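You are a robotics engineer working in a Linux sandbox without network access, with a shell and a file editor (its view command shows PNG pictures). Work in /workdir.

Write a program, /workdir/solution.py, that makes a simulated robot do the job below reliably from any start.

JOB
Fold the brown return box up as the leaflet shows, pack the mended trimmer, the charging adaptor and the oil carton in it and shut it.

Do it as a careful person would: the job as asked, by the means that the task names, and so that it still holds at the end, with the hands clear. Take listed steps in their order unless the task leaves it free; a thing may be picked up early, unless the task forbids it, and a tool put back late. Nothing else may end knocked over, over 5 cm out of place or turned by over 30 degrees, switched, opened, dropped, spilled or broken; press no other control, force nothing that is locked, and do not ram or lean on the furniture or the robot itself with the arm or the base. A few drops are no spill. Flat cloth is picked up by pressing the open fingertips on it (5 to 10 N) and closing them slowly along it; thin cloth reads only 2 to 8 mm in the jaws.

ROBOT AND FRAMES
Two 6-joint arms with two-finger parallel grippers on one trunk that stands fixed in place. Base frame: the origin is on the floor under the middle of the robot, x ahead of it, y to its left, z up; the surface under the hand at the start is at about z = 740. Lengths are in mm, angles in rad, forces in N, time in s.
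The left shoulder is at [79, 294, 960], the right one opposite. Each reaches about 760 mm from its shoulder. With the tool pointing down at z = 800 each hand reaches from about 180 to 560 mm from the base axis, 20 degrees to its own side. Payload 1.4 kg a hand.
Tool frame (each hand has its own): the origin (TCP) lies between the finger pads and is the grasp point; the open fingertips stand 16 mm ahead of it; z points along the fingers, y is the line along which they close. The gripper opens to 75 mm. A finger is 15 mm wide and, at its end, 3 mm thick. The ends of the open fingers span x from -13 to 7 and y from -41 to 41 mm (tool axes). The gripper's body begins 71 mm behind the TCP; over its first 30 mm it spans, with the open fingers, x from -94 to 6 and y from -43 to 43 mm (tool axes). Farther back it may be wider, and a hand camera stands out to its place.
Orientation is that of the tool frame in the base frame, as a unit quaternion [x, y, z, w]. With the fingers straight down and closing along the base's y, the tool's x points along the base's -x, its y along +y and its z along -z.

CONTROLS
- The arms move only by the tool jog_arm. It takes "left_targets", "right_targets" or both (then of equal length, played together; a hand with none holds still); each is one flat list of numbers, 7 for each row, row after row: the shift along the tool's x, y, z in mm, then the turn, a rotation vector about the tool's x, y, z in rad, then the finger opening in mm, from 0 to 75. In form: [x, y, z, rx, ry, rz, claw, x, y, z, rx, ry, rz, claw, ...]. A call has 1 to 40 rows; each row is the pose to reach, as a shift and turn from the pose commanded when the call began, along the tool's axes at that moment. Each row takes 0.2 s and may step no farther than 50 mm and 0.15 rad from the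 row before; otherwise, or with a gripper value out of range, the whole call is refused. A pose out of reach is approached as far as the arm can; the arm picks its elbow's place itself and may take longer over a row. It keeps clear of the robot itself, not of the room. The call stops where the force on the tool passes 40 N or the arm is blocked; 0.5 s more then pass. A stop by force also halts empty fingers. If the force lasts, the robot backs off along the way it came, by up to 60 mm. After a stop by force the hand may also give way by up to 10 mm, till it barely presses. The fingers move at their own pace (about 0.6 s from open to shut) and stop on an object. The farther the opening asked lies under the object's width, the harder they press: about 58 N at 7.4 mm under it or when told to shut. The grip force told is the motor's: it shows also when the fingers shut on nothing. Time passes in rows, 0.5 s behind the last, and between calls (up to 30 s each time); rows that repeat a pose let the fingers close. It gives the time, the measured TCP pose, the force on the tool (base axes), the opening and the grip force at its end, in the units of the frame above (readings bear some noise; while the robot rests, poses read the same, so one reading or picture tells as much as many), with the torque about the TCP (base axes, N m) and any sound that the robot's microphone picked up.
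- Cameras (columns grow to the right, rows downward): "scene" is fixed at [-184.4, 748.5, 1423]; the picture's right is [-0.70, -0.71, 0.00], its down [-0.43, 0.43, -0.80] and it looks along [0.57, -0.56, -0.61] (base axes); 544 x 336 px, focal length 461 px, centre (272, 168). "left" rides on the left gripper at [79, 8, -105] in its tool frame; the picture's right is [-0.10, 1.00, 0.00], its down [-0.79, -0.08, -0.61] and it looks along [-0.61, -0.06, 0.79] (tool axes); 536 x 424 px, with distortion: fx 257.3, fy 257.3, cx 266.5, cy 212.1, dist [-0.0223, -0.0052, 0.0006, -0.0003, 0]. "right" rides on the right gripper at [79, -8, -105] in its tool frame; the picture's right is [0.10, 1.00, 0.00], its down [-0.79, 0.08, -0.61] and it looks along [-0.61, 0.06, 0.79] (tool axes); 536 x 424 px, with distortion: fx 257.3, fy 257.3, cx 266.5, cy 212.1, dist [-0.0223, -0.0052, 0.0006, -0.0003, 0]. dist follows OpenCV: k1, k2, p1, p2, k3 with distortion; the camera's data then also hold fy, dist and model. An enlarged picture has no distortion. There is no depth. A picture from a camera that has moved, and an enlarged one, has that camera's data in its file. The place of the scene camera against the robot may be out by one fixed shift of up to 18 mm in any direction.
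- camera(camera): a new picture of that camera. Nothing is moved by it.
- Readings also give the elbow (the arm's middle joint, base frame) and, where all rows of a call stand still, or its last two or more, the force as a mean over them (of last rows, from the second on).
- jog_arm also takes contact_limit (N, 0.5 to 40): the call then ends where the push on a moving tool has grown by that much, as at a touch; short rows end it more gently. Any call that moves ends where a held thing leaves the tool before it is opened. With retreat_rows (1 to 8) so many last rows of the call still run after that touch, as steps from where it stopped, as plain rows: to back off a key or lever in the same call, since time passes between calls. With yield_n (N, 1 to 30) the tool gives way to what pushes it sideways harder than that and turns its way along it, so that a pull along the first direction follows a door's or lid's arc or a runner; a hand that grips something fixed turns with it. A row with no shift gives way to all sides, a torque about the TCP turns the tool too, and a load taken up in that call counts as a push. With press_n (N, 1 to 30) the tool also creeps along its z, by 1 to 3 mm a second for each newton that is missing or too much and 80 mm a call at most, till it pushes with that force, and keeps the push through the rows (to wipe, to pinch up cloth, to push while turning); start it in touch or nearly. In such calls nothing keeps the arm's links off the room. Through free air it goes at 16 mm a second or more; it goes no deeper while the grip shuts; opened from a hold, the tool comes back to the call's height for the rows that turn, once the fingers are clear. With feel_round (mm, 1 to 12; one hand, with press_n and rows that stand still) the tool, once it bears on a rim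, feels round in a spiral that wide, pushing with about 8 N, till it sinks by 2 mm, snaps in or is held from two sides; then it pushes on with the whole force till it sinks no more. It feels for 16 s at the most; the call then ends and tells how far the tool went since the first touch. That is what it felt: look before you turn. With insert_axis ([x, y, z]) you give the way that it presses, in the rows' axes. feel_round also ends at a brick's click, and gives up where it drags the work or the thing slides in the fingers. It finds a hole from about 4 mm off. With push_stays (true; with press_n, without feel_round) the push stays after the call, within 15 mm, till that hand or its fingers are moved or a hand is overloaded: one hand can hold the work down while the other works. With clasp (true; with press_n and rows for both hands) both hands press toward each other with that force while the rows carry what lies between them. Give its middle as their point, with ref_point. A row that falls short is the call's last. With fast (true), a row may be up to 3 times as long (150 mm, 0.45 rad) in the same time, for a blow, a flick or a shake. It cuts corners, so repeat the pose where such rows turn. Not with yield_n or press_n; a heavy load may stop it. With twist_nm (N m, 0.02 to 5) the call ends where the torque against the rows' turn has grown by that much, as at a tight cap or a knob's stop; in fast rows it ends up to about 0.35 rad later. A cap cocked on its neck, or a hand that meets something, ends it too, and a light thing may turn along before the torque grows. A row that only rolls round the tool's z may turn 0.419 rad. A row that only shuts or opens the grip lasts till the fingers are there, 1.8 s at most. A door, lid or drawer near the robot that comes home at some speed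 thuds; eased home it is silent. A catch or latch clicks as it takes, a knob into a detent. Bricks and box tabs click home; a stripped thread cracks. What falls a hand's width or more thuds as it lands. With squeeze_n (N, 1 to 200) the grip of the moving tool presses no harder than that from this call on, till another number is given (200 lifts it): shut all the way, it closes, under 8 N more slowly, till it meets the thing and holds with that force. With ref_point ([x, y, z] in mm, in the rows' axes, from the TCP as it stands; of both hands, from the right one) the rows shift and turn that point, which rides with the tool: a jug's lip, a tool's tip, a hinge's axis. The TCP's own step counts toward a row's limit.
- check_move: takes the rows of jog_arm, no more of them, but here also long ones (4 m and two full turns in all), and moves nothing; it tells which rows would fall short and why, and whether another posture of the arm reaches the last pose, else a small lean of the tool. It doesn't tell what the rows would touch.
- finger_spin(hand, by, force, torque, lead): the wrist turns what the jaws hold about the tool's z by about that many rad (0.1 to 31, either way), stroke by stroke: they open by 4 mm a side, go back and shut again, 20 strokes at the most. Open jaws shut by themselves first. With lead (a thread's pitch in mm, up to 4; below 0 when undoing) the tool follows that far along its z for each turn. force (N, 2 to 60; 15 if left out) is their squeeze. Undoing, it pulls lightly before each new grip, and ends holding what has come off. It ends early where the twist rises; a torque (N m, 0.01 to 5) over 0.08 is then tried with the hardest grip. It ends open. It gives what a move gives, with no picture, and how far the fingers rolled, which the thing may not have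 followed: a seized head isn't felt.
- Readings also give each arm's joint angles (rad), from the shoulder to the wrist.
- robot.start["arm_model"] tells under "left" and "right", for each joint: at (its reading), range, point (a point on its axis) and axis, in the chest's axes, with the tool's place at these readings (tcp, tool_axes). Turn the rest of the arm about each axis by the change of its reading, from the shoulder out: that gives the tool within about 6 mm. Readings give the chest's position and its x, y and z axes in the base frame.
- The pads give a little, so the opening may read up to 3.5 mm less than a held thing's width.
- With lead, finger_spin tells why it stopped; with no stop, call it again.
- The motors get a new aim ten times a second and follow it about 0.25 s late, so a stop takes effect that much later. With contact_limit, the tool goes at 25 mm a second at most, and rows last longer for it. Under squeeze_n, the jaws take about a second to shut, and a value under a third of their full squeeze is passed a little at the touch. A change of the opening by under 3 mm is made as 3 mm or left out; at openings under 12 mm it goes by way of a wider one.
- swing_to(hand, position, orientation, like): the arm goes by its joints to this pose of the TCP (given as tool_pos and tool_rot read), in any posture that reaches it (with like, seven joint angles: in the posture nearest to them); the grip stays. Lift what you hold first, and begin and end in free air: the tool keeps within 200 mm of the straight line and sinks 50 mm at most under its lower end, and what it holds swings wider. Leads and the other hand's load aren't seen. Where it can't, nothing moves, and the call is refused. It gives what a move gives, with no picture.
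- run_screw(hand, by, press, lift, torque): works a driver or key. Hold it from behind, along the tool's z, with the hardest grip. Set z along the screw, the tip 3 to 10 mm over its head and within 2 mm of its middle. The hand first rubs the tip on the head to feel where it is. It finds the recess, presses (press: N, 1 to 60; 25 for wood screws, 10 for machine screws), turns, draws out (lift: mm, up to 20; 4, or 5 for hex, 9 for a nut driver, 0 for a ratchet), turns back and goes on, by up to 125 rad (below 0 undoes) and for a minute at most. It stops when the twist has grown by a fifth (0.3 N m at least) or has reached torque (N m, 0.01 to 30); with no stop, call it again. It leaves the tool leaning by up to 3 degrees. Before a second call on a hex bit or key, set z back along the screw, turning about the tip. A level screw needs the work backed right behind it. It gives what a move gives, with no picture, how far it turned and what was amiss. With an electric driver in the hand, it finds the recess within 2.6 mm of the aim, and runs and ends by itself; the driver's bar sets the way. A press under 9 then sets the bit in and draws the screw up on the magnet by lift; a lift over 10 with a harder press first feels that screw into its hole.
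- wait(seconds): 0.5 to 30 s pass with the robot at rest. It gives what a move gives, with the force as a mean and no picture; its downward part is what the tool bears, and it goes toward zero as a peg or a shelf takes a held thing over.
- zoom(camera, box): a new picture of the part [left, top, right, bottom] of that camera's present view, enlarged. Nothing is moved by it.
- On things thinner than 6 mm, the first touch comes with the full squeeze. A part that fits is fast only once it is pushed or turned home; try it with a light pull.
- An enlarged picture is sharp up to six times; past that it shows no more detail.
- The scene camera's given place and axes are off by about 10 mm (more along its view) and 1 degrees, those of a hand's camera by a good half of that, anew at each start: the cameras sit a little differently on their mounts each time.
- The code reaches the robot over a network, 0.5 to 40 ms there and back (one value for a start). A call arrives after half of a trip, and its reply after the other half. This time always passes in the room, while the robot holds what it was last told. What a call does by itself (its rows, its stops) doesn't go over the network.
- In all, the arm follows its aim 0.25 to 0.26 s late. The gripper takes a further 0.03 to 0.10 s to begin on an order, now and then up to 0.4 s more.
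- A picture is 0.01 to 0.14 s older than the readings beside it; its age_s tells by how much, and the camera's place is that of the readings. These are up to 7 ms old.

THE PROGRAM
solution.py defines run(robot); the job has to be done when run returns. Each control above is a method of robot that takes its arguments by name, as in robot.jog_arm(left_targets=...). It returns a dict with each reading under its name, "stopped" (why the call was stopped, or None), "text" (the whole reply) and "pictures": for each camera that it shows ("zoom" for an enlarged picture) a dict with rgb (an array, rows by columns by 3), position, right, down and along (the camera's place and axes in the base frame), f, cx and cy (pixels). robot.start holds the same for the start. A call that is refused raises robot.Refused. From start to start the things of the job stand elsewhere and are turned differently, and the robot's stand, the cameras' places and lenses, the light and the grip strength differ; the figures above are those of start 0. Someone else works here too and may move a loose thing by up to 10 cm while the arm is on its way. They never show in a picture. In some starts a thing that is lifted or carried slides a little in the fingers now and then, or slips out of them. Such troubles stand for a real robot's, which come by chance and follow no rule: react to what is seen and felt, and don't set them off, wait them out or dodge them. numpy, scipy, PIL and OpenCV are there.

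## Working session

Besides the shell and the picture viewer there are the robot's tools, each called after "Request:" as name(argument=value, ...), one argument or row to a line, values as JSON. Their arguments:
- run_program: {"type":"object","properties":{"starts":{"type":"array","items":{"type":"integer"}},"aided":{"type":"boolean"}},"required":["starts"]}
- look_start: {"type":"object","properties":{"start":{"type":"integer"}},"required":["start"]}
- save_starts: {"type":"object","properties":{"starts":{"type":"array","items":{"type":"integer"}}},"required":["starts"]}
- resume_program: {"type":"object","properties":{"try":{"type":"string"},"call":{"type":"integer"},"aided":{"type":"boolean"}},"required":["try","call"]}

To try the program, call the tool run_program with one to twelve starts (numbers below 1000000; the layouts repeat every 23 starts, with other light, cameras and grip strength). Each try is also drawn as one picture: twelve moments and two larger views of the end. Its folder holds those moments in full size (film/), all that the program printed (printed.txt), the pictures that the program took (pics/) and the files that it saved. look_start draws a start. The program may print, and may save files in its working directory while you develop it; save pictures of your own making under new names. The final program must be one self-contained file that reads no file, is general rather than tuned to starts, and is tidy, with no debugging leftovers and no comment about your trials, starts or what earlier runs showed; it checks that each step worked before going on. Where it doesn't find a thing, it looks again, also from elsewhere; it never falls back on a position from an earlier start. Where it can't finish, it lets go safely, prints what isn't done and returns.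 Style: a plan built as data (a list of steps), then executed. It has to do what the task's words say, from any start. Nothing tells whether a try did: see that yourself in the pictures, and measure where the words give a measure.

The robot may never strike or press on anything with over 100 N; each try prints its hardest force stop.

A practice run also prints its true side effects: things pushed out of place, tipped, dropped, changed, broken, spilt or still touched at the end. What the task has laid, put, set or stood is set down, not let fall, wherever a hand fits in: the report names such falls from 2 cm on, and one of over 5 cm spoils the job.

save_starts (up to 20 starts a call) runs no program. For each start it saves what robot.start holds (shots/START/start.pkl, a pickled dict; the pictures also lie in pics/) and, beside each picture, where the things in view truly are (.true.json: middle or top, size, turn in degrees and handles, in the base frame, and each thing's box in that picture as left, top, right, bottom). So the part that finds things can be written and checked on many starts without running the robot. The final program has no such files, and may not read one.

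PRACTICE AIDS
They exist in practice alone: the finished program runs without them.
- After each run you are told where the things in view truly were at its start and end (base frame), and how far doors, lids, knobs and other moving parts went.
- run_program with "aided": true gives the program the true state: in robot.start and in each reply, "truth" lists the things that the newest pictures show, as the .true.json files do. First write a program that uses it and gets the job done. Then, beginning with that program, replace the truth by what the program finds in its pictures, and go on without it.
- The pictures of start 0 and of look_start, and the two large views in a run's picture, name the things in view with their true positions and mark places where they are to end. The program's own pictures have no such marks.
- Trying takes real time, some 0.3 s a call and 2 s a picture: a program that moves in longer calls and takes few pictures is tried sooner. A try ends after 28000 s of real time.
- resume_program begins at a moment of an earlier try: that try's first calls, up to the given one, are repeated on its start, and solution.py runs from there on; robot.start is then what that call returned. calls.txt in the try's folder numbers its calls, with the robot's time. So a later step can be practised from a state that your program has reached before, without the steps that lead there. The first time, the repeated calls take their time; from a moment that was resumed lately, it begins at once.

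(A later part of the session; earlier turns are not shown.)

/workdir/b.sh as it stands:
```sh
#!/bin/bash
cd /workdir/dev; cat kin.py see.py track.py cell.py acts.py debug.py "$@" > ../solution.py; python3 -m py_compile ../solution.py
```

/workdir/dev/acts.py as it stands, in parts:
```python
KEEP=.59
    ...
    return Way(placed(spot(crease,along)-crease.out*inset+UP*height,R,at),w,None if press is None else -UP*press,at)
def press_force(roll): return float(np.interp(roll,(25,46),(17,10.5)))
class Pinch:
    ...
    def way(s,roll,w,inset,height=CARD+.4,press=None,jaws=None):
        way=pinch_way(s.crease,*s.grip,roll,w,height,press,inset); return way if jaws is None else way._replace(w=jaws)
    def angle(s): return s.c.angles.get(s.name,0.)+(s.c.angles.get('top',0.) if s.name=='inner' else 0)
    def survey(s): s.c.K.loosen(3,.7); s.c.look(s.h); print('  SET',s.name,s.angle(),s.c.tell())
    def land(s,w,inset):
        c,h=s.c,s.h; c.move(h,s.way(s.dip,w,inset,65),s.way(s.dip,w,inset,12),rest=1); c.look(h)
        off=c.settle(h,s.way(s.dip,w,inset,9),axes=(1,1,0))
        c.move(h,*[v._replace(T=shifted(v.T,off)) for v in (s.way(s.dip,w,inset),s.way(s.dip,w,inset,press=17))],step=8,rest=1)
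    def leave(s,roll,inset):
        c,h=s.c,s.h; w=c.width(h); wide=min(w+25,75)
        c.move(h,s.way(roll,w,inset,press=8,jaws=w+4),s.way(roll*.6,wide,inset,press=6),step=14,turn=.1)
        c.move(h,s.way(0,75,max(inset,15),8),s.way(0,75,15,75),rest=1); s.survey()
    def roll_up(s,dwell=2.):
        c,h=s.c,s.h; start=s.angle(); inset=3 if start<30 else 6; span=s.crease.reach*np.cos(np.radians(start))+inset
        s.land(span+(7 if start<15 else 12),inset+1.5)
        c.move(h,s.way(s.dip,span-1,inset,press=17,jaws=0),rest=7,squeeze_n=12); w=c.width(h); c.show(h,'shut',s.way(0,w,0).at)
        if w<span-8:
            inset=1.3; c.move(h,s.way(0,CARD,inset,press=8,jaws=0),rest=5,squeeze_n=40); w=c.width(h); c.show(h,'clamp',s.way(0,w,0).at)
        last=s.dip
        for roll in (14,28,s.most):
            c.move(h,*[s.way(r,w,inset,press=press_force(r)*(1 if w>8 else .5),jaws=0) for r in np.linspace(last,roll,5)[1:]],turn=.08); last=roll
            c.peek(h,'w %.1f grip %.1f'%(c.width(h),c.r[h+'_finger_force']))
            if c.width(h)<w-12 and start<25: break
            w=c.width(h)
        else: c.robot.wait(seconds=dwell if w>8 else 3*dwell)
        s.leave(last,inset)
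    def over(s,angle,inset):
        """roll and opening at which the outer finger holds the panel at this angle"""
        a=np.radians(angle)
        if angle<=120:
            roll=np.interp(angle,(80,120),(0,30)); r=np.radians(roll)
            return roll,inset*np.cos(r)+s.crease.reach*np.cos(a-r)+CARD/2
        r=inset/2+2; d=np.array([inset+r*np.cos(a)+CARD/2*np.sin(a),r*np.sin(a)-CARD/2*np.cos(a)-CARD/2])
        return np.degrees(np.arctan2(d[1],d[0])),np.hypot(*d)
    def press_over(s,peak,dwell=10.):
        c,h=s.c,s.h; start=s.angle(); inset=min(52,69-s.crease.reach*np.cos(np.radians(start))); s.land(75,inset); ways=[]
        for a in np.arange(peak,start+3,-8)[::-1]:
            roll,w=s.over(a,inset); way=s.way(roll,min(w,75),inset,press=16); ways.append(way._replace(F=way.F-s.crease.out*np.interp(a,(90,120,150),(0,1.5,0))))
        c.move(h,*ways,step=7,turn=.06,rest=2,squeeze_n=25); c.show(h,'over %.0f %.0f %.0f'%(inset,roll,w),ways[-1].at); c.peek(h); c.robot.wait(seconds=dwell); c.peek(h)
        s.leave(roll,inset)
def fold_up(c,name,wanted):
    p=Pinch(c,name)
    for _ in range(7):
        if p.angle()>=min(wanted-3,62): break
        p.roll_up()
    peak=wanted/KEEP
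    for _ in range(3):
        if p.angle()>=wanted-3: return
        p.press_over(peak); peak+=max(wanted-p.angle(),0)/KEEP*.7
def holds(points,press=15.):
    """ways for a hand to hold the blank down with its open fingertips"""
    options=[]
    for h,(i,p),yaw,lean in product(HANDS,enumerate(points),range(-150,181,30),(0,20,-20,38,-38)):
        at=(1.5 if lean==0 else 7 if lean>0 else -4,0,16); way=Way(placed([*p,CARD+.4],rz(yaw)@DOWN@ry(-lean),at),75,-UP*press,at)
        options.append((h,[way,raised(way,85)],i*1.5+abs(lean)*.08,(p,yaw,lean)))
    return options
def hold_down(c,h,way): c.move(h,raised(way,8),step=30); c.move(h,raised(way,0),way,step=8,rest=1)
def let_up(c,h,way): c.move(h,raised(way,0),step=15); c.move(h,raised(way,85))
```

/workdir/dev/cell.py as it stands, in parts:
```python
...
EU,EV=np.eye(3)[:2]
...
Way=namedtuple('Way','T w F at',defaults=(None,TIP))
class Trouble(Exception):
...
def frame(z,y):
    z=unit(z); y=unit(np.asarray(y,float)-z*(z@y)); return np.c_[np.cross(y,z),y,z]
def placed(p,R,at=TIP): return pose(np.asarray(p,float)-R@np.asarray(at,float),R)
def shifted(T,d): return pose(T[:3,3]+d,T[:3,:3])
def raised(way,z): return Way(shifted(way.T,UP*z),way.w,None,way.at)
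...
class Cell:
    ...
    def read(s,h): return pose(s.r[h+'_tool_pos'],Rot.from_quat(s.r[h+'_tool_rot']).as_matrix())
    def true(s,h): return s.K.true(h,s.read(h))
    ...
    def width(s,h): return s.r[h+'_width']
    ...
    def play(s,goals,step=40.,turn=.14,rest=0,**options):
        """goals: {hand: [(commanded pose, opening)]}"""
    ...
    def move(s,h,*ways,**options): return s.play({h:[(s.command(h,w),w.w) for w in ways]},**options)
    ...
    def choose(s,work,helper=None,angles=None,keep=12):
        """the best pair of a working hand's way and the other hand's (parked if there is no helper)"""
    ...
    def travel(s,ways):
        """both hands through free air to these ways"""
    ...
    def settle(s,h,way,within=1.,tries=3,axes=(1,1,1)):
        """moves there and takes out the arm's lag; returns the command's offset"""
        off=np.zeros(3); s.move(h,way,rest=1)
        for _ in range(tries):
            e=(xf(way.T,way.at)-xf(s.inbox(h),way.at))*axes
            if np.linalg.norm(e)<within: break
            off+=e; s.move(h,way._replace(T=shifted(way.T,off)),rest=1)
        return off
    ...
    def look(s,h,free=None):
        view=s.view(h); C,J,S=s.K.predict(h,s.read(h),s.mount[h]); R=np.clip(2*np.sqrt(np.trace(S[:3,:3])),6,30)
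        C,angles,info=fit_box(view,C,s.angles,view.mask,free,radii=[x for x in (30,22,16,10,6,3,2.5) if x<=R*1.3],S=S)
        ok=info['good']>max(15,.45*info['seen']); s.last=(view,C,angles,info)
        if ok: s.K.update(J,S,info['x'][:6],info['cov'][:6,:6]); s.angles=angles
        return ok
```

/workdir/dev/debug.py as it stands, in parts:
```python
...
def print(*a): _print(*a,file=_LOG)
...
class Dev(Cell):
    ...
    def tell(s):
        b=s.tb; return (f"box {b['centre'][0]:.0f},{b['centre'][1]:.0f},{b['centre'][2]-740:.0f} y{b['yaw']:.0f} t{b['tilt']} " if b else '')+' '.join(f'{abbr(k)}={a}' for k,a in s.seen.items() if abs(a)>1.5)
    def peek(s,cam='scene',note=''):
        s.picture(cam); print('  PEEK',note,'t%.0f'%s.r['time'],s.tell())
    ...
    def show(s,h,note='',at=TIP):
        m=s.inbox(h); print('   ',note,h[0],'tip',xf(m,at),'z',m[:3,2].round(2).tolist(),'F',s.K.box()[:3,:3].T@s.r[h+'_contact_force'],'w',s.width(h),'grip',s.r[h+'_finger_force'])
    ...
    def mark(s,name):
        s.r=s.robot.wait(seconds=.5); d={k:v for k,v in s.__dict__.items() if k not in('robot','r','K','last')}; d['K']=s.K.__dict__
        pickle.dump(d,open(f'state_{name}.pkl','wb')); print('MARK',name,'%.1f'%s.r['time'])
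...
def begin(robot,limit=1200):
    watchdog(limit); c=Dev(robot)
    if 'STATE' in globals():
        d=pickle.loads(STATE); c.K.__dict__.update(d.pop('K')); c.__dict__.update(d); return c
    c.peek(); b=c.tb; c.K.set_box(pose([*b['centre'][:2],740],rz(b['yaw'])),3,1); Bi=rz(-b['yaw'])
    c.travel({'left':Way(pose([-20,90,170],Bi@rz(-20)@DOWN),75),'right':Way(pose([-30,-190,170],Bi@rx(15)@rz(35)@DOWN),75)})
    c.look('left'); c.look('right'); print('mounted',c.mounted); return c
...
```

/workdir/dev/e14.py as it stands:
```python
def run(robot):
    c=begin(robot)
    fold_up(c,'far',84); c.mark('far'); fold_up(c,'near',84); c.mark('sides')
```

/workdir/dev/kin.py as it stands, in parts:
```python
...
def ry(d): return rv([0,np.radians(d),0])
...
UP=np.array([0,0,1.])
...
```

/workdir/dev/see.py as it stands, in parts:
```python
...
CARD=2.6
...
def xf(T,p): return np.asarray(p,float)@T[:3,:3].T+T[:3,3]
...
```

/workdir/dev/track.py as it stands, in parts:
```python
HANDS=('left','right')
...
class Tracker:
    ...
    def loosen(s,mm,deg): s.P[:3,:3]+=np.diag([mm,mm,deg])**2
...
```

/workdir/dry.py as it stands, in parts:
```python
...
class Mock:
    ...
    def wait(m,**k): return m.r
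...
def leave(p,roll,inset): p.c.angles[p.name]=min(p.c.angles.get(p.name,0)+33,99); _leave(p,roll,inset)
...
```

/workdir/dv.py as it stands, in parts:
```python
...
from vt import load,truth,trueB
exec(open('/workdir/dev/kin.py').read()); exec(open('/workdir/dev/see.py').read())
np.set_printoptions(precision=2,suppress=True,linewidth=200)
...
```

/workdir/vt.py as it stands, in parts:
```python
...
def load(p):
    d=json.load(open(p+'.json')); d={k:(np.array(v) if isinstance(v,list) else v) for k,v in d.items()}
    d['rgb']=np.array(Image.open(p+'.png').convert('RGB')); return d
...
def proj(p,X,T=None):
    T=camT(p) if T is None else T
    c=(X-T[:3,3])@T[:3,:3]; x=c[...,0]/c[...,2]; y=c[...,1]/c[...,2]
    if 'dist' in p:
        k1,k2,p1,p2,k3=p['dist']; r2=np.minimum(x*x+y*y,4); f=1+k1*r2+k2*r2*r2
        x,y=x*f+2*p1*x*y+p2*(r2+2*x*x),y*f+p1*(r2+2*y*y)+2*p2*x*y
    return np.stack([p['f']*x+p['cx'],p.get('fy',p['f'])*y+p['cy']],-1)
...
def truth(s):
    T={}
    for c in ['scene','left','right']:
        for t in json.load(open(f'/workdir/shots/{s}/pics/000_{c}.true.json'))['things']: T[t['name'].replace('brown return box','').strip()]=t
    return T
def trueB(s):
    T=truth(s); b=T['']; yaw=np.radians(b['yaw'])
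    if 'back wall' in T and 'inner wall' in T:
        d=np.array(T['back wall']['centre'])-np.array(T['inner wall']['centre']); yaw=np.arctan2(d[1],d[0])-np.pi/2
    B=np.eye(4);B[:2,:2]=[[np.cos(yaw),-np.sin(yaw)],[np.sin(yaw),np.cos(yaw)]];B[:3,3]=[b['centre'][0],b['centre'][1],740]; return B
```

View /workdir/runs/032_start13/film.png

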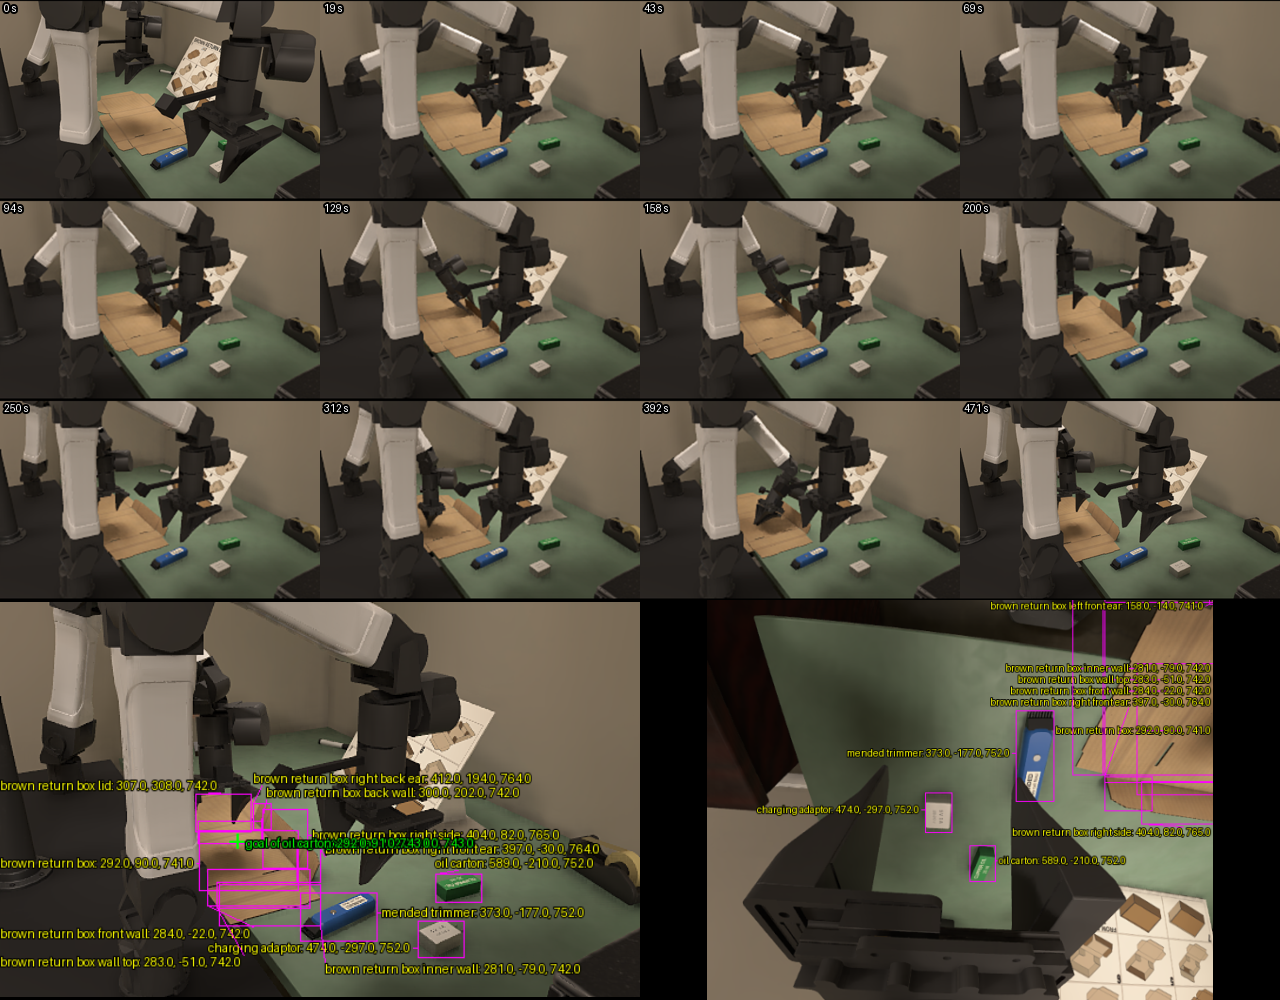

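```bash
cd /workdir; ls shots/0 shots/0/pics; python3 - <<'E'
import json,glob
d=json.load(open(glob.glob('shots/0/pics/*scene.true.json')[0]))
print(type(d)); t=d['things'] if isinstance(d,dict) else d
for x in t: 
    if 'box ' not in x['name']: print(x)
E
cat dry.py; cat tools.py | head -40
```

```text
shots/0:
pics
start.pkl

shots/0/pics:
000_left.json
000_left.png
000_left.true.json
000_right.json
000_right.png
000_right.true.json
000_scene.json
000_scene.png
000_scene.true.json
<class 'dict'>
{'name': 'brown return box', 'centre': [436.0, 260.0, 741.0], 'size': [203.0, 173.0, 3.0], 'yaw': -12.0, 'tilt': 0, 'foot_top_z': [740.0, 743.0], 'box': [175, 161, 287, 240]}
{'name': 'mended trimmer', 'centre': [333.0, -117.0, 752.0], 'size': [127.0, 33.0, 24.0], 'yaw': 14.0, 'tilt': 0, 'foot_top_z': [740.0, 764.0], 'box': [387, 144, 394, 158]}
{'name': 'charging adaptor', 'centre': [552.0, 30.0, 752.0], 'size': [68.0, 38.0, 25.0], 'yaw': 70.0, 'tilt': 0, 'foot_top_z': [740.0, 765.0], 'box': [254, 123, 281, 141]}
{'name': 'oil carton', 'centre': [469.0, -142.0, 752.0], 'size': [72.0, 28.0, 24.0], 'yaw': 152.0, 'tilt': 0, 'foot_top_z': [740.0, 764.0], 'box': [323, 111, 339, 133]}
import sys,os,pickle,numpy as np
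from vt import trueB,truth
s_=int(sys.argv[1]); src=open('/workdir/solution.py').read(); start_=pickle.load(open(f'shots/{s_}/start.pkl','rb')); truth_=truth(s_)
os.makedirs('tmp/dry',exist_ok=True); os.chdir('tmp/dry'); N={}; exec(src,N); N['print']=print; globals().update({k:v for k,v in N.items() if k not in('print','truth')})
if len(sys.argv)>2: truth_['']['centre'][:2]=map(float,sys.argv[2:4]); truth_['']['yaw']=float(sys.argv[4])
class Mock:
    def __init__(m): m.start=dict(start_); m.r=dict(start_,stopped=None,text=''); m.n=0
    def T(m,h): return pose(m.r[h+'_tool_pos'],Rot.from_quat(m.r[h+'_tool_rot']).as_matrix())
    def put(m,h,T,w): m.r[h+'_tool_pos']=T[:3,3]; m.r[h+'_tool_rot']=Rot.from_matrix(T[:3,:3]).as_quat(); m.r[h+'_width']=w
    def jog_arm(m,**k):
        m.n+=1; T0={h:m.T(h) for h in HANDS}; T=dict(T0); w={h:m.r[h+'_width'] for h in HANDS}; rows={h:np.reshape(k[h+'_targets'],(-1,7)) for h in HANDS if h+'_targets' in k}; worst=[99,99,99]
        for i in range(len(list(rows.values())[0])):
            for h in rows: r=rows[h][i]; T[h]=T0[h]@pose(r[:3],rv(r[3:6])); w[h]=r[6]
            worst=np.minimum(worst,[gap(T['left'],w['left'],T['right'],w['right']),min(bodygap(h,T[h],w[h]) for h in rows),min(margin(h,T[h]) for h in rows)])
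        if worst[0]<6 or worst[1]<4 or worst[2]<2:
            f=sys._getframe().f_back
            while f.f_back and f.f_code.co_name in('play','move','move_both','settle'): f=f.f_back
            print('!!!',f.f_code.co_name,src.split('\n')[f.f_lineno-1].strip()[:70],'| gap,body,margin',worst.round())
        m.r=dict(m.r)
        for h in HANDS: m.put(h,T[h],w[h] if 'squeeze_n' not in k else 46)
        return m.r
    def wait(m,**k): return m.r
    def zoom(m,**k): return {}
def picture(c,h): c.tb=truth_['']; c.seen={}
Dev.picture=picture; Dev.look=lambda c,h,*a,**k: picture(c,h) or True; Dev.show=lambda *a,**k:None; Dev.peek=lambda c,*a,**k:picture(c,0); Dev.snap=lambda *a:None
_leave=Pinch.leave
def leave(p,roll,inset): p.c.angles[p.name]=min(p.c.angles.get(p.name,0)+33,99); _leave(p,roll,inset)
Pinch.leave=leave
N['DRY']=True; M=Mock()
if 'STATE' in N:
    d=pickle.loads(N['STATE'])
    for h in HANDS: M.put(h,d['cmd'][h],d['w'][h])
    M.start=M.r
N['run'](M); print('dry ok',M.n)
from PIL import Image
import sys
def montage(paths,out,cols=3,scale=1.0):
    ims=[Image.open(p).convert('RGB') for p in paths]
    if scale!=1: ims=[i.resize((int(i.width*scale),int(i.height*scale)),Image.LANCZOS) for i in ims]
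    W=max(i.width for i in ims);H=max(i.height for i in ims)
    rows=(len(ims)+cols-1)//cols
    o=Image.new('RGB',(W*cols,H*rows))
    for i,im in enumerate(ims): o.paste(im,((i%cols)*W,(i//cols)*H))
    o.save(out)
if __name__=='__main__':
    montage(sys.argv[4:],sys.argv[1],int(sys.argv[2]),float(sys.argv[3]))
```

```bash
cd /workdir; cat vt.py; python3 - <<'E'
import json,glob
names=set()
for s in range(23):
    for f in glob.glob(f'shots/{s}/pics/*.true.json'):
        for x in json.load(open(f))['things']: names.add(x['name'])
print([n for n in names if 'box ' not in n])
E
```

```text
import json, numpy as np, cv2
from PIL import Image
def load(p):
    d=json.load(open(p+'.json')); d={k:(np.array(v) if isinstance(v,list) else v) for k,v in d.items()}
    d['rgb']=np.array(Image.open(p+'.png').convert('RGB')); return d
def camT(p):
    T=np.eye(4); R=np.c_[p['right'],p['down'],p['along']]; u,s,vt=np.linalg.svd(R); T[:3,:3]=u@vt; T[:3,3]=p['position']; return T
def proj(p,X,T=None):
    T=camT(p) if T is None else T
    c=(X-T[:3,3])@T[:3,:3]; x=c[...,0]/c[...,2]; y=c[...,1]/c[...,2]
    if 'dist' in p:
        k1,k2,p1,p2,k3=p['dist']; r2=np.minimum(x*x+y*y,4); f=1+k1*r2+k2*r2*r2
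        x,y=x*f+2*p1*x*y+p2*(r2+2*x*x),y*f+p1*(r2+2*y*y)+2*p2*x*y
    return np.stack([p['f']*x+p['cx'],p.get('fy',p['f'])*y+p['cy']],-1)
def rect(ps,B,T=None,s=2.5,ur=(-170,170),vr=(-210,360),z=2.5):
    v,u=np.meshgrid(np.arange(vr[0],vr[1],1/s),np.arange(ur[0],ur[1],1/s))
    X=np.stack([u,v,u*0+z],-1)@B[:3,:3].T+B[:3,3]
    out=np.zeros(u.shape+(3,),np.uint8)
    for p in ps:
        q=(proj(p,X,T)-0.5).astype(np.float32); h,w=p['rgb'].shape[:2]
        im=cv2.remap(p['rgb'],q[...,0],q[...,1],cv2.INTER_CUBIC)
        m=(q[...,0]>2)&(q[...,0]<w-3)&(q[...,1]>2)&(q[...,1]<h-3); out[m]=im[m]
    return out
def truth(s):
    T={}
    for c in ['scene','left','right']:
        for t in json.load(open(f'/workdir/shots/{s}/pics/000_{c}.true.json'))['things']: T[t['name'].replace('brown return box','').strip()]=t
    return T
def trueB(s):
    T=truth(s); b=T['']; yaw=np.radians(b['yaw'])
    if 'back wall' in T and 'inner wall' in T:
        d=np.array(T['back wall']['centre'])-np.array(T['inner wall']['centre']); yaw=np.arctan2(d[1],d[0])-np.pi/2
    B=np.eye(4);B[:2,:2]=[[np.cos(yaw),-np.sin(yaw)],[np.sin(yaw),np.cos(yaw)]];B[:3,3]=[b['centre'][0],b['centre'][1],740]; return B
['charging adaptor', 'mended trimmer', 'oil carton', 'brown return box']
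```

```bash
cd /workdir; cat > tmp/lay.py <<'E'
import sys; sys.path.insert(0,'/workdir')
from vt import *
N={}; exec(open('dev/kin.py').read()+open('dev/see.py').read(),N)
ims=[]
sc=.25
for s in range(23):
    ps=[load(f'shots/{s}/pics/000_{c}') for c in ('scene','right','left')]
    # rows: x from 900 down to 50 ; cols: y from 700 to -500
    y,x=np.meshgrid(np.arange(700,-500,-1/sc),np.arange(900,50,-1/sc)); X=np.stack([x,y,x*0+740],-1)
    out=np.zeros(x.shape+(3,),np.uint8)
    for p in ps:
        q=(proj(p,X)-.5).astype(np.float32); h,w=p['rgb'].shape[:2]; im=cv2.remap(p['rgb'],q[...,0],q[...,1],cv2.INTER_LINEAR)
        im=np.clip(im*(130/np.percentile(p['rgb'],85)),0,255).astype(np.uint8)
        m=(q[...,0]>2)&(q[...,0]<w-3)&(q[...,1]>2)&(q[...,1]<h-3)&((im.mean(-1)>45)|(out.sum(-1)==0))&(((X-p['position'])@p['along'])>50); out[m]=im[m]
    px=lambda P:np.round(np.c_[(700-P[:,1])*sc,(900-P[:,0])*sc]).astype(np.int32)
    B=trueB(s); T=truth(s)
    for n,P in N['PANELS'].items(): cv2.polylines(out,[px(N['xf'](B,np.c_[np.array(P[3]),np.zeros(len(P[3]))]))],True,(255,255,0),1)
    row=[]
    for n in ('mended trimmer','charging adaptor','oil carton'):
        if n not in T: continue
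        t=T[n]; R=N['rz'](t['yaw']); c=np.array([[1,1,0],[1,-1,0],[-1,-1,0],[-1,1,0]])*np.array(t['size'])/2@R.T+t['centre']
        cv2.polylines(out,[px(c)],True,(255,0,255),1)
    for cy in (300,-300): cv2.circle(out,tuple(px(np.array([[60,cy]]))[0]),int(535*sc),(0,255,255),1)
    cv2.putText(out,str(s),(3,15),0,.55,(255,255,255),2); ims.append(out)
ims.append(ims[0]*0)
Image.fromarray(np.vstack([np.hstack(ims[i:i+5]+[ims[-1]]*(5-len(ims[i:i+5]))) for i in range(0,23,5)])).save('tmp/lay.png')
E
python3 tmp/lay.py
```

```text
(no output)
```

View /workdir/tmp/lay.png

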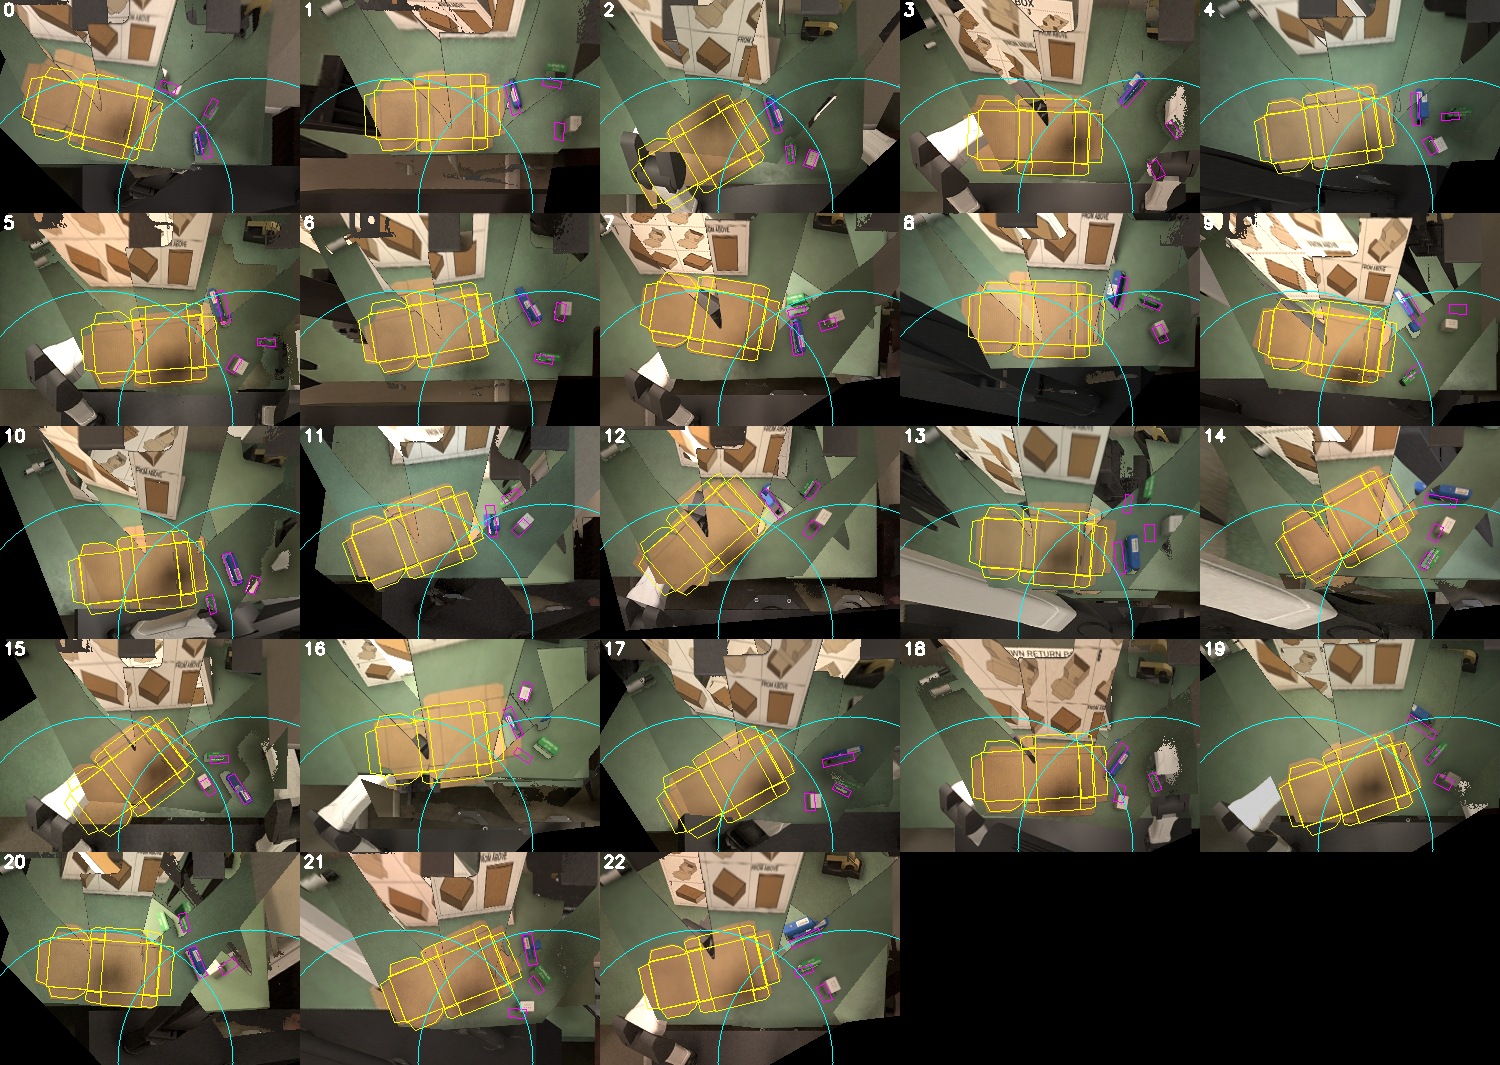

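```bash
cd /workdir; python3 - <<'E'
import re
s=open('dev/acts.py').read()
s=s.replace("""def press_force(roll): return float(np.interp(roll,(25,46),(17,10.5)))""","""def press_force(roll): return min(17,7/np.sin(np.radians(max(roll,1))))""")
s=s.replace("""    def survey(s): s.c.K.loosen(3,.7); s.c.look(s.h); print('  SET',s.name,s.angle(),s.c.tell())""","""    def survey(s): s.c.locate(s.h); print('  SET',s.name,s.angle(),s.c.tell())""")
a=s.index("    def leave("); b=s.index("    def over(")
s=s[:a]+'''    def leave(s,roll,inset):
        c,h=s.c,s.h; w=c.width(h); wide=min(w+25,75)
        if c.r['stopped']: c.back_off(h)
        else: c.move(h,s.way(roll,w,inset,press=8,jaws=w+4),s.way(roll*.6,wide,inset,press=6),step=14,turn=.1); c.move(h,s.way(0,75,max(inset,15),8))
        c.move(h,s.way(0,75,15,75),rest=1); s.survey()
    def roll_up(s,dwell=6.):
        c,h=s.c,s.h; start=s.angle(); inset=3 if start<30 else 6; span=s.crease.reach*np.cos(np.radians(start))+inset
        s.land(span+(7 if start<15 else 12),inset+1.5)
        c.move(h,s.way(s.dip,span-1,inset,press=17,jaws=0),rest=7,squeeze_n=12); w=c.width(h); c.show(h,'shut',s.way(0,w,0).at)
        if w<span-8:
            inset=1.3; c.move(h,s.way(0,CARD,inset,press=8,jaws=0),rest=5,squeeze_n=55); w=c.width(h); c.show(h,'clamp',s.way(0,w,0).at)
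        roll=min(s.most,14+max(start-3,0)*5)
        if c.move(h,*[s.way(r,w,inset,press=press_force(r)*(1 if w>8 else .5),jaws=0) for r in np.arange(roll,0,-3.5)[::-1]],turn=.08) and c.width(h)>w-12:
            c.r=c.robot.wait(seconds=dwell)
        c.peek(h,'roll %.0f w %.1f grip %.1f'%(roll,c.width(h),c.r[h+'_finger_force']))
        s.leave(roll,inset)
'''+s[b:]
s=s.replace("way=s.way(roll,min(w,75),inset,press=16); ways.append(way._replace(F=way.F-s.crease.out*np.interp(a,(90,120,150),(0,1.5,0))))","ways.append(s.way(roll,min(w,75),inset,press=min(15,.9*press_force(roll))))")
s=s.replace("c.peek(h); c.robot.wait(seconds=dwell); c.peek(h)","c.robot.wait(seconds=dwell); c.peek(h)")
s=s.replace("if p.angle()>=min(wanted-3,62): break","if p.angle()>=min(wanted-3,58): break")
s+='''def finger_edges(sign):
    d=np.arange(0,46,3.); return np.concatenate([np.c_[x+0*d,sign*y+0*d,-d] for x in (7,-4-.75*d) for y in (0,3+.15*d)])
def ear_way(su,sv,side,tilt,roll,angle,lean,height=27.):
    """the inner finger behind the ear at this angle, the outer one backing the side, whose top stands lean mm out"""
    eu,ev,a=su*EU,sv*EV,np.radians(angle); r=np.radians(roll)
    R=frame(eu*np.sin(r)-UP*np.cos(r),side*eu)@ry(tilt)
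    radial,normal=ev*np.cos(a)-eu*np.sin(a),eu*np.cos(a)+ev*np.sin(a)
    back=101.5+CARD/2+np.interp(angle,(95,125),(lean+7,1)); w=30.
    for _ in range(3):
        z=height-w/2*np.sin(r)
        inner,outer=[p[p[:,2]+at<max(47,at+4)] for p,at in ((finger_edges(-side)@R.T,z),(finger_edges(side)@R.T,z+w*np.sin(r)))]
        mid=(inner@radial).max()/2+(inner@radial).min()/2
        tip=eu*(101.5+lean*np.interp(angle,(0,30),(1,0)))+ev*83.2+radial*(36-mid)+normal*(CARD/2-(inner@normal).min())+UP*z
        w=float(np.clip((back-(outer@eu).min()-tip@eu)/np.cos(r),0,75))
    at=(0,-side*w/2,16); return Way(placed(tip,R,at),w,None,at)
def ear_name(su,sv): return ('far' if su>0 else 'near')+(' back' if sv>0 else ' front')+' ear'
def lean_of(c,su): return 50*np.cos(np.radians(c.angles['far' if su>0 else 'near']))
def fold_ear(c,su,sv,wanted=85):
    name=ear_name(su,sv); lean=lean_of(c,su); options=[]
    for h,side,tilt,roll in product(HANDS,(1,-1),(0,12,-12,24,-24,34,-34),(0,12,-12,22,-22)):
        ways=[ear_way(su,sv,side,tilt,roll,a,lean) for a in (-15,80,150)]
        options.append((h,ways+[raised(ways[0],50)],abs(tilt)*.3+abs(roll)*.6,(side,tilt,roll)))
    spots=[(u,-sv*v) for v in (30,60,110,0) for u in (0,-su*50)]
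    (h,ways,_,grip),(o,(hold,above),_,_)=c.choose(options,holds(spots))
    c.travel({h:ways[-1],o:above}); c.locate(h); hold_down(c,o,hold); peak=wanted/KEEP
    for _ in range(3):
        start=c.angles.get(name,0.)-18; path=[ear_way(su,sv,*grip,a,lean) for a in np.arange(peak,start,-9)[::-1]]; first=ear_way(su,sv,*grip,start,lean)
        c.move(h,raised(first,45)); off=c.settle(h,raised(first,32),2,2); c.move(h,first._replace(T=shifted(first.T,off)),step=15)
        c.move(h,*path,step=10,rest=2,squeeze_n=20); c.show(h,'ear',path[-1].at); print('    want',xf(path[-1].T,path[-1].at),path[-1].w); c.robot.wait(seconds=8); c.peek(h)
        back=[ear_way(su,sv,*grip,a,lean) for a in np.arange(peak-15,peak*KEEP-25,-12)]
        c.move(h,*back,raised(back[-1],50),step=20,rest=1); c.locate(h); print('  SET',name,c.tell())
        if c.angles[name]>wanted-7: break
        peak+=(wanted-c.angles[name])/KEEP*.8
    let_up(c,o,hold)
'''
open('dev/acts.py','w').write(s)
s=open('dev/cell.py').read()
s+='''    def locate(s,h,free=None):
        """finds the box again after it may have slid"""
        for mm,deg in ((3,.7),(10,2.5),(20,5)):
            s.K.loosen(mm,deg)
            if s.look(h,free): return
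        raise Trouble('the box is not where it was')
    def back_off(s,h,lift=60):
        T=s.read(h); w=min(s.width(h)+20,75); s.play({h:[(T,w),(shifted(T,UP*lift),w)]},step=20)
'''
open('dev/cell.py','w').write(s)
open('dev/e14.py','w').write('''def run(robot):
    c=begin(robot)
    fold_up(c,'far',84); c.mark('far'); fold_up(c,'near',84); c.mark('sides')
    for su,sv in ((1,1),(-1,1),(1,-1),(-1,-1)): fold_ear(c,su,sv)
    c.mark('ears')
''')
s=open('dry.py').read()
s=s.replace("Pinch.leave=leave","Pinch.leave=leave\n_ear=N['fold_ear']\ndef ear(c,su,sv,*a):\n    class A(dict):\n        def __getitem__(d,k): return 85 if k==ear_name(su,sv) else dict.__getitem__(d,k)\n    c.angles=A(c.angles); _ear(c,su,sv,*a); c.angles=dict(c.angles); c.angles[ear_name(su,sv)]=85\nN['fold_ear']=ear").replace("+33,99)","+33,85)")
open('dry.py','w').write(s)
E
./b.sh e14.py; timeout 300 python3 dry.py 13
```

```text
mounted set()
  plan left (60, -1, 0, 44.0) | None spare 3 0.8s
  SET far 0.0 box 415,76,1 y-4 t0 
  SET far 33 box 415,76,1 y-4 t0 
  SET far 66 box 415,76,1 y-4 t0 
  SET far 85 box 415,76,1 y-4 t0 
MARK far 0.0
  plan left (60, -1, 0, 35.0) | None spare 24 0.6s
  SET near 0.0 box 415,76,1 y-4 t0 
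  SET near 33 box 415,76,1 y-4 t0 
  SET near 66 box 415,76,1 y-4 t0 
  SET near 85 box 415,76,1 y-4 t0 
MARK sides 0.0
  plan left (-1, 0, 0) | ((-50, -30), 150, 0) spare 18 0.5s
    want [74.5 55.1 27. ] 29.317698277702235
  SET far back ear box 415,76,1 y-4 t0 
  plan left (1, 12, 0) | ((0, -60), -60, 0) spare 25 0.6s
    want [-71.9  51.4  27. ] 31.886645532089048
  SET near back ear box 415,76,1 y-4 t0 
  plan right (-1, -34, 0) | ((0, 60), 60, 0) spare 24 1.1s
    want [ 74.2 -51.8  27. ] 29.58400421554093
  SET far front ear box 415,76,1 y-4 t0 
  plan right (1, -12, 0) | ((50, 60), -30, 0) spare 25 0.8s
    want [-74.8 -60.3  27. ] 29.041483595552165
  SET near front ear box 415,76,1 y-4 t0 
MARK ears 0.0
dry ok 92
```

Request:
run_program(
  starts=[13],
  aided=true,
)

```text
start 13: the program ran to its end; ended at 781 s after 413 calls; force stops 0; side effects: none; picture: runs/033_start13/film.png
truly, at the start (base frame, mm): brown return box middle [415.0, 76.0, 741.0], turned -4.0 degrees; mended trimmer middle [373.0, -177.0, 752.0], turned -173.0 degrees; brown return box inside top [415.0, 77.0, 743.0], turned -4.0 degrees; charging adaptor middle [474.0, -297.0, 752.0], turned 2.0 degrees; oil carton middle [589.0, -210.0, 752.0], turned 174.0 degrees; brown return box left side middle [288.0, 85.0, 741.0], turned to 0.0 degrees (shut 90.0, open 0.0); brown return box left back ear middle [296.0, 196.0, 741.0], turned to 0.0 degrees (shut 90.0, open 0.0); brown return box left front ear middle [280.0, -28.0, 741.0], turned to -0.0 degrees (shut 90.0, open 0.0); brown return box back wall middle [423.0, 188.0, 741.0], turned to -0.0 degrees (shut 90.0, open 0.0); brown return box front wall middle [407.0, -36.0, 741.0], turned to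 -0.0 degrees (shut 90.0, open 0.0); brown return box wall top middle [405.0, -65.0, 741.0], turned to -0.0 degrees (shut 90.0, open 0.0); brown return box inner wall middle [403.0, -93.0, 741.0], turned to -0.0 degrees (shut 90.0, open 0.0); brown return box right side middle [542.0, 67.0, 741.0], turned to 0.0 degrees (shut 90.0, open 0.0); brown return box left lid wing middle [314.0, 306.0, 741.0], turned to 0.0 degrees (shut 90.0, open 0.0); brown return box lid middle [430.0, 294.0, 741.0], turned to 0.0 degrees (shut 90.0, open 0.0); brown return box right back ear middle [549.0, 178.0, 741.0], turned to 0.0 degrees (shut 90.0, open 0.0)
truly, at the end (base frame, mm): brown return box middle [406.0, 110.0, 742.0], turned -6.0 degrees; mended trimmer middle [373.0, -177.0, 752.0], turned -173.0 degrees; brown return box inside top [406.0, 112.0, 743.0], turned -6.0 degrees; charging adaptor middle [474.0, -297.0, 752.0], turned 2.0 degrees; oil carton middle [589.0, -210.0, 752.0], turned 174.0 degrees; brown return box left side middle [301.0, 121.0, 767.0], turned to 79.6 degrees (shut 90.0, open 0.0); brown return box left front ear middle [290.0, 9.0, 767.0], turned to 1.4 degrees (shut 90.0, open 0.0); brown return box right back ear middle [526.0, 210.0, 766.0], turned to 1.1 degrees (shut 90.0, open 0.0); brown return box right side middle [515.0, 99.0, 766.0], turned to 73.0 degrees (shut 90.0, open 0.0); brown return box back wall middle [418.0, 222.0, 742.0], turned to 0.0 degrees (shut 90.0, open 0.0); brown return box front wall middle [395.0, -2.0, 742.0], turned to -0.0 degrees (shut 90.0, open 0.0); brown return box wall top middle [392.0, -30.0, 742.0], turned to 0.5 degrees (shut 90.0, open 0.0); brown return box left back ear middle [313.0, 232.0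, 767.0], turned to 1.2 degrees (shut 90.0, open 0.0); brown return box inner wall middle [389.0, -59.0, 742.0], turned to 0.8 degrees (shut 90.0, open 0.0); brown return box lid middle [429.0, 328.0, 742.0], turned to -0.0 degrees (shut 90.0, open 0.0); brown return box right front ear middle [502.0, -13.0, 766.0], turned to 1.2 degrees (shut 90.0, open 0.0)
truly, parts that move: brown return box left side turns from 90 (shut) to 0 (open) degrees: 0 at the start, 0 to 134.3 on the way, 79.6 at the end; brown return box left back ear turns from 90 (shut) to 0 (open) degrees: 0 at the start, -0.7 to 4.3 on the way, 1.2 at the end; brown return box left front ear turns from 90 (shut) to 0 (open) degrees: -0 at the start, -0.7 to 5.6 on the way, 1.4 at the end; brown return box back wall turns from 90 (shut) to 0 (open) degrees: -0 at the start, -0.2 to 0.4 on the way, 0 at the end; brown return box front wall turns from 90 (shut) to 0 (open) degrees: -0 at the start, -0.5 to 0.4 on the way, -0 at the end; brown return box wall top turns from 90 (shut) to 0 (open) degrees: -0 at the start, -0.1 to 0.5 on the way, 0.5 at the end; brown return box inner wall turns from 90 (shut) to 0 (open) degrees: -0 at the start, -0 to 0.8 on the way, 0.8 at the end; brown return box right side turns from 90 (shut) to 0 (open) degrees: 0 at the start, 0 to 135.9 on the way, 73 at the end
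```

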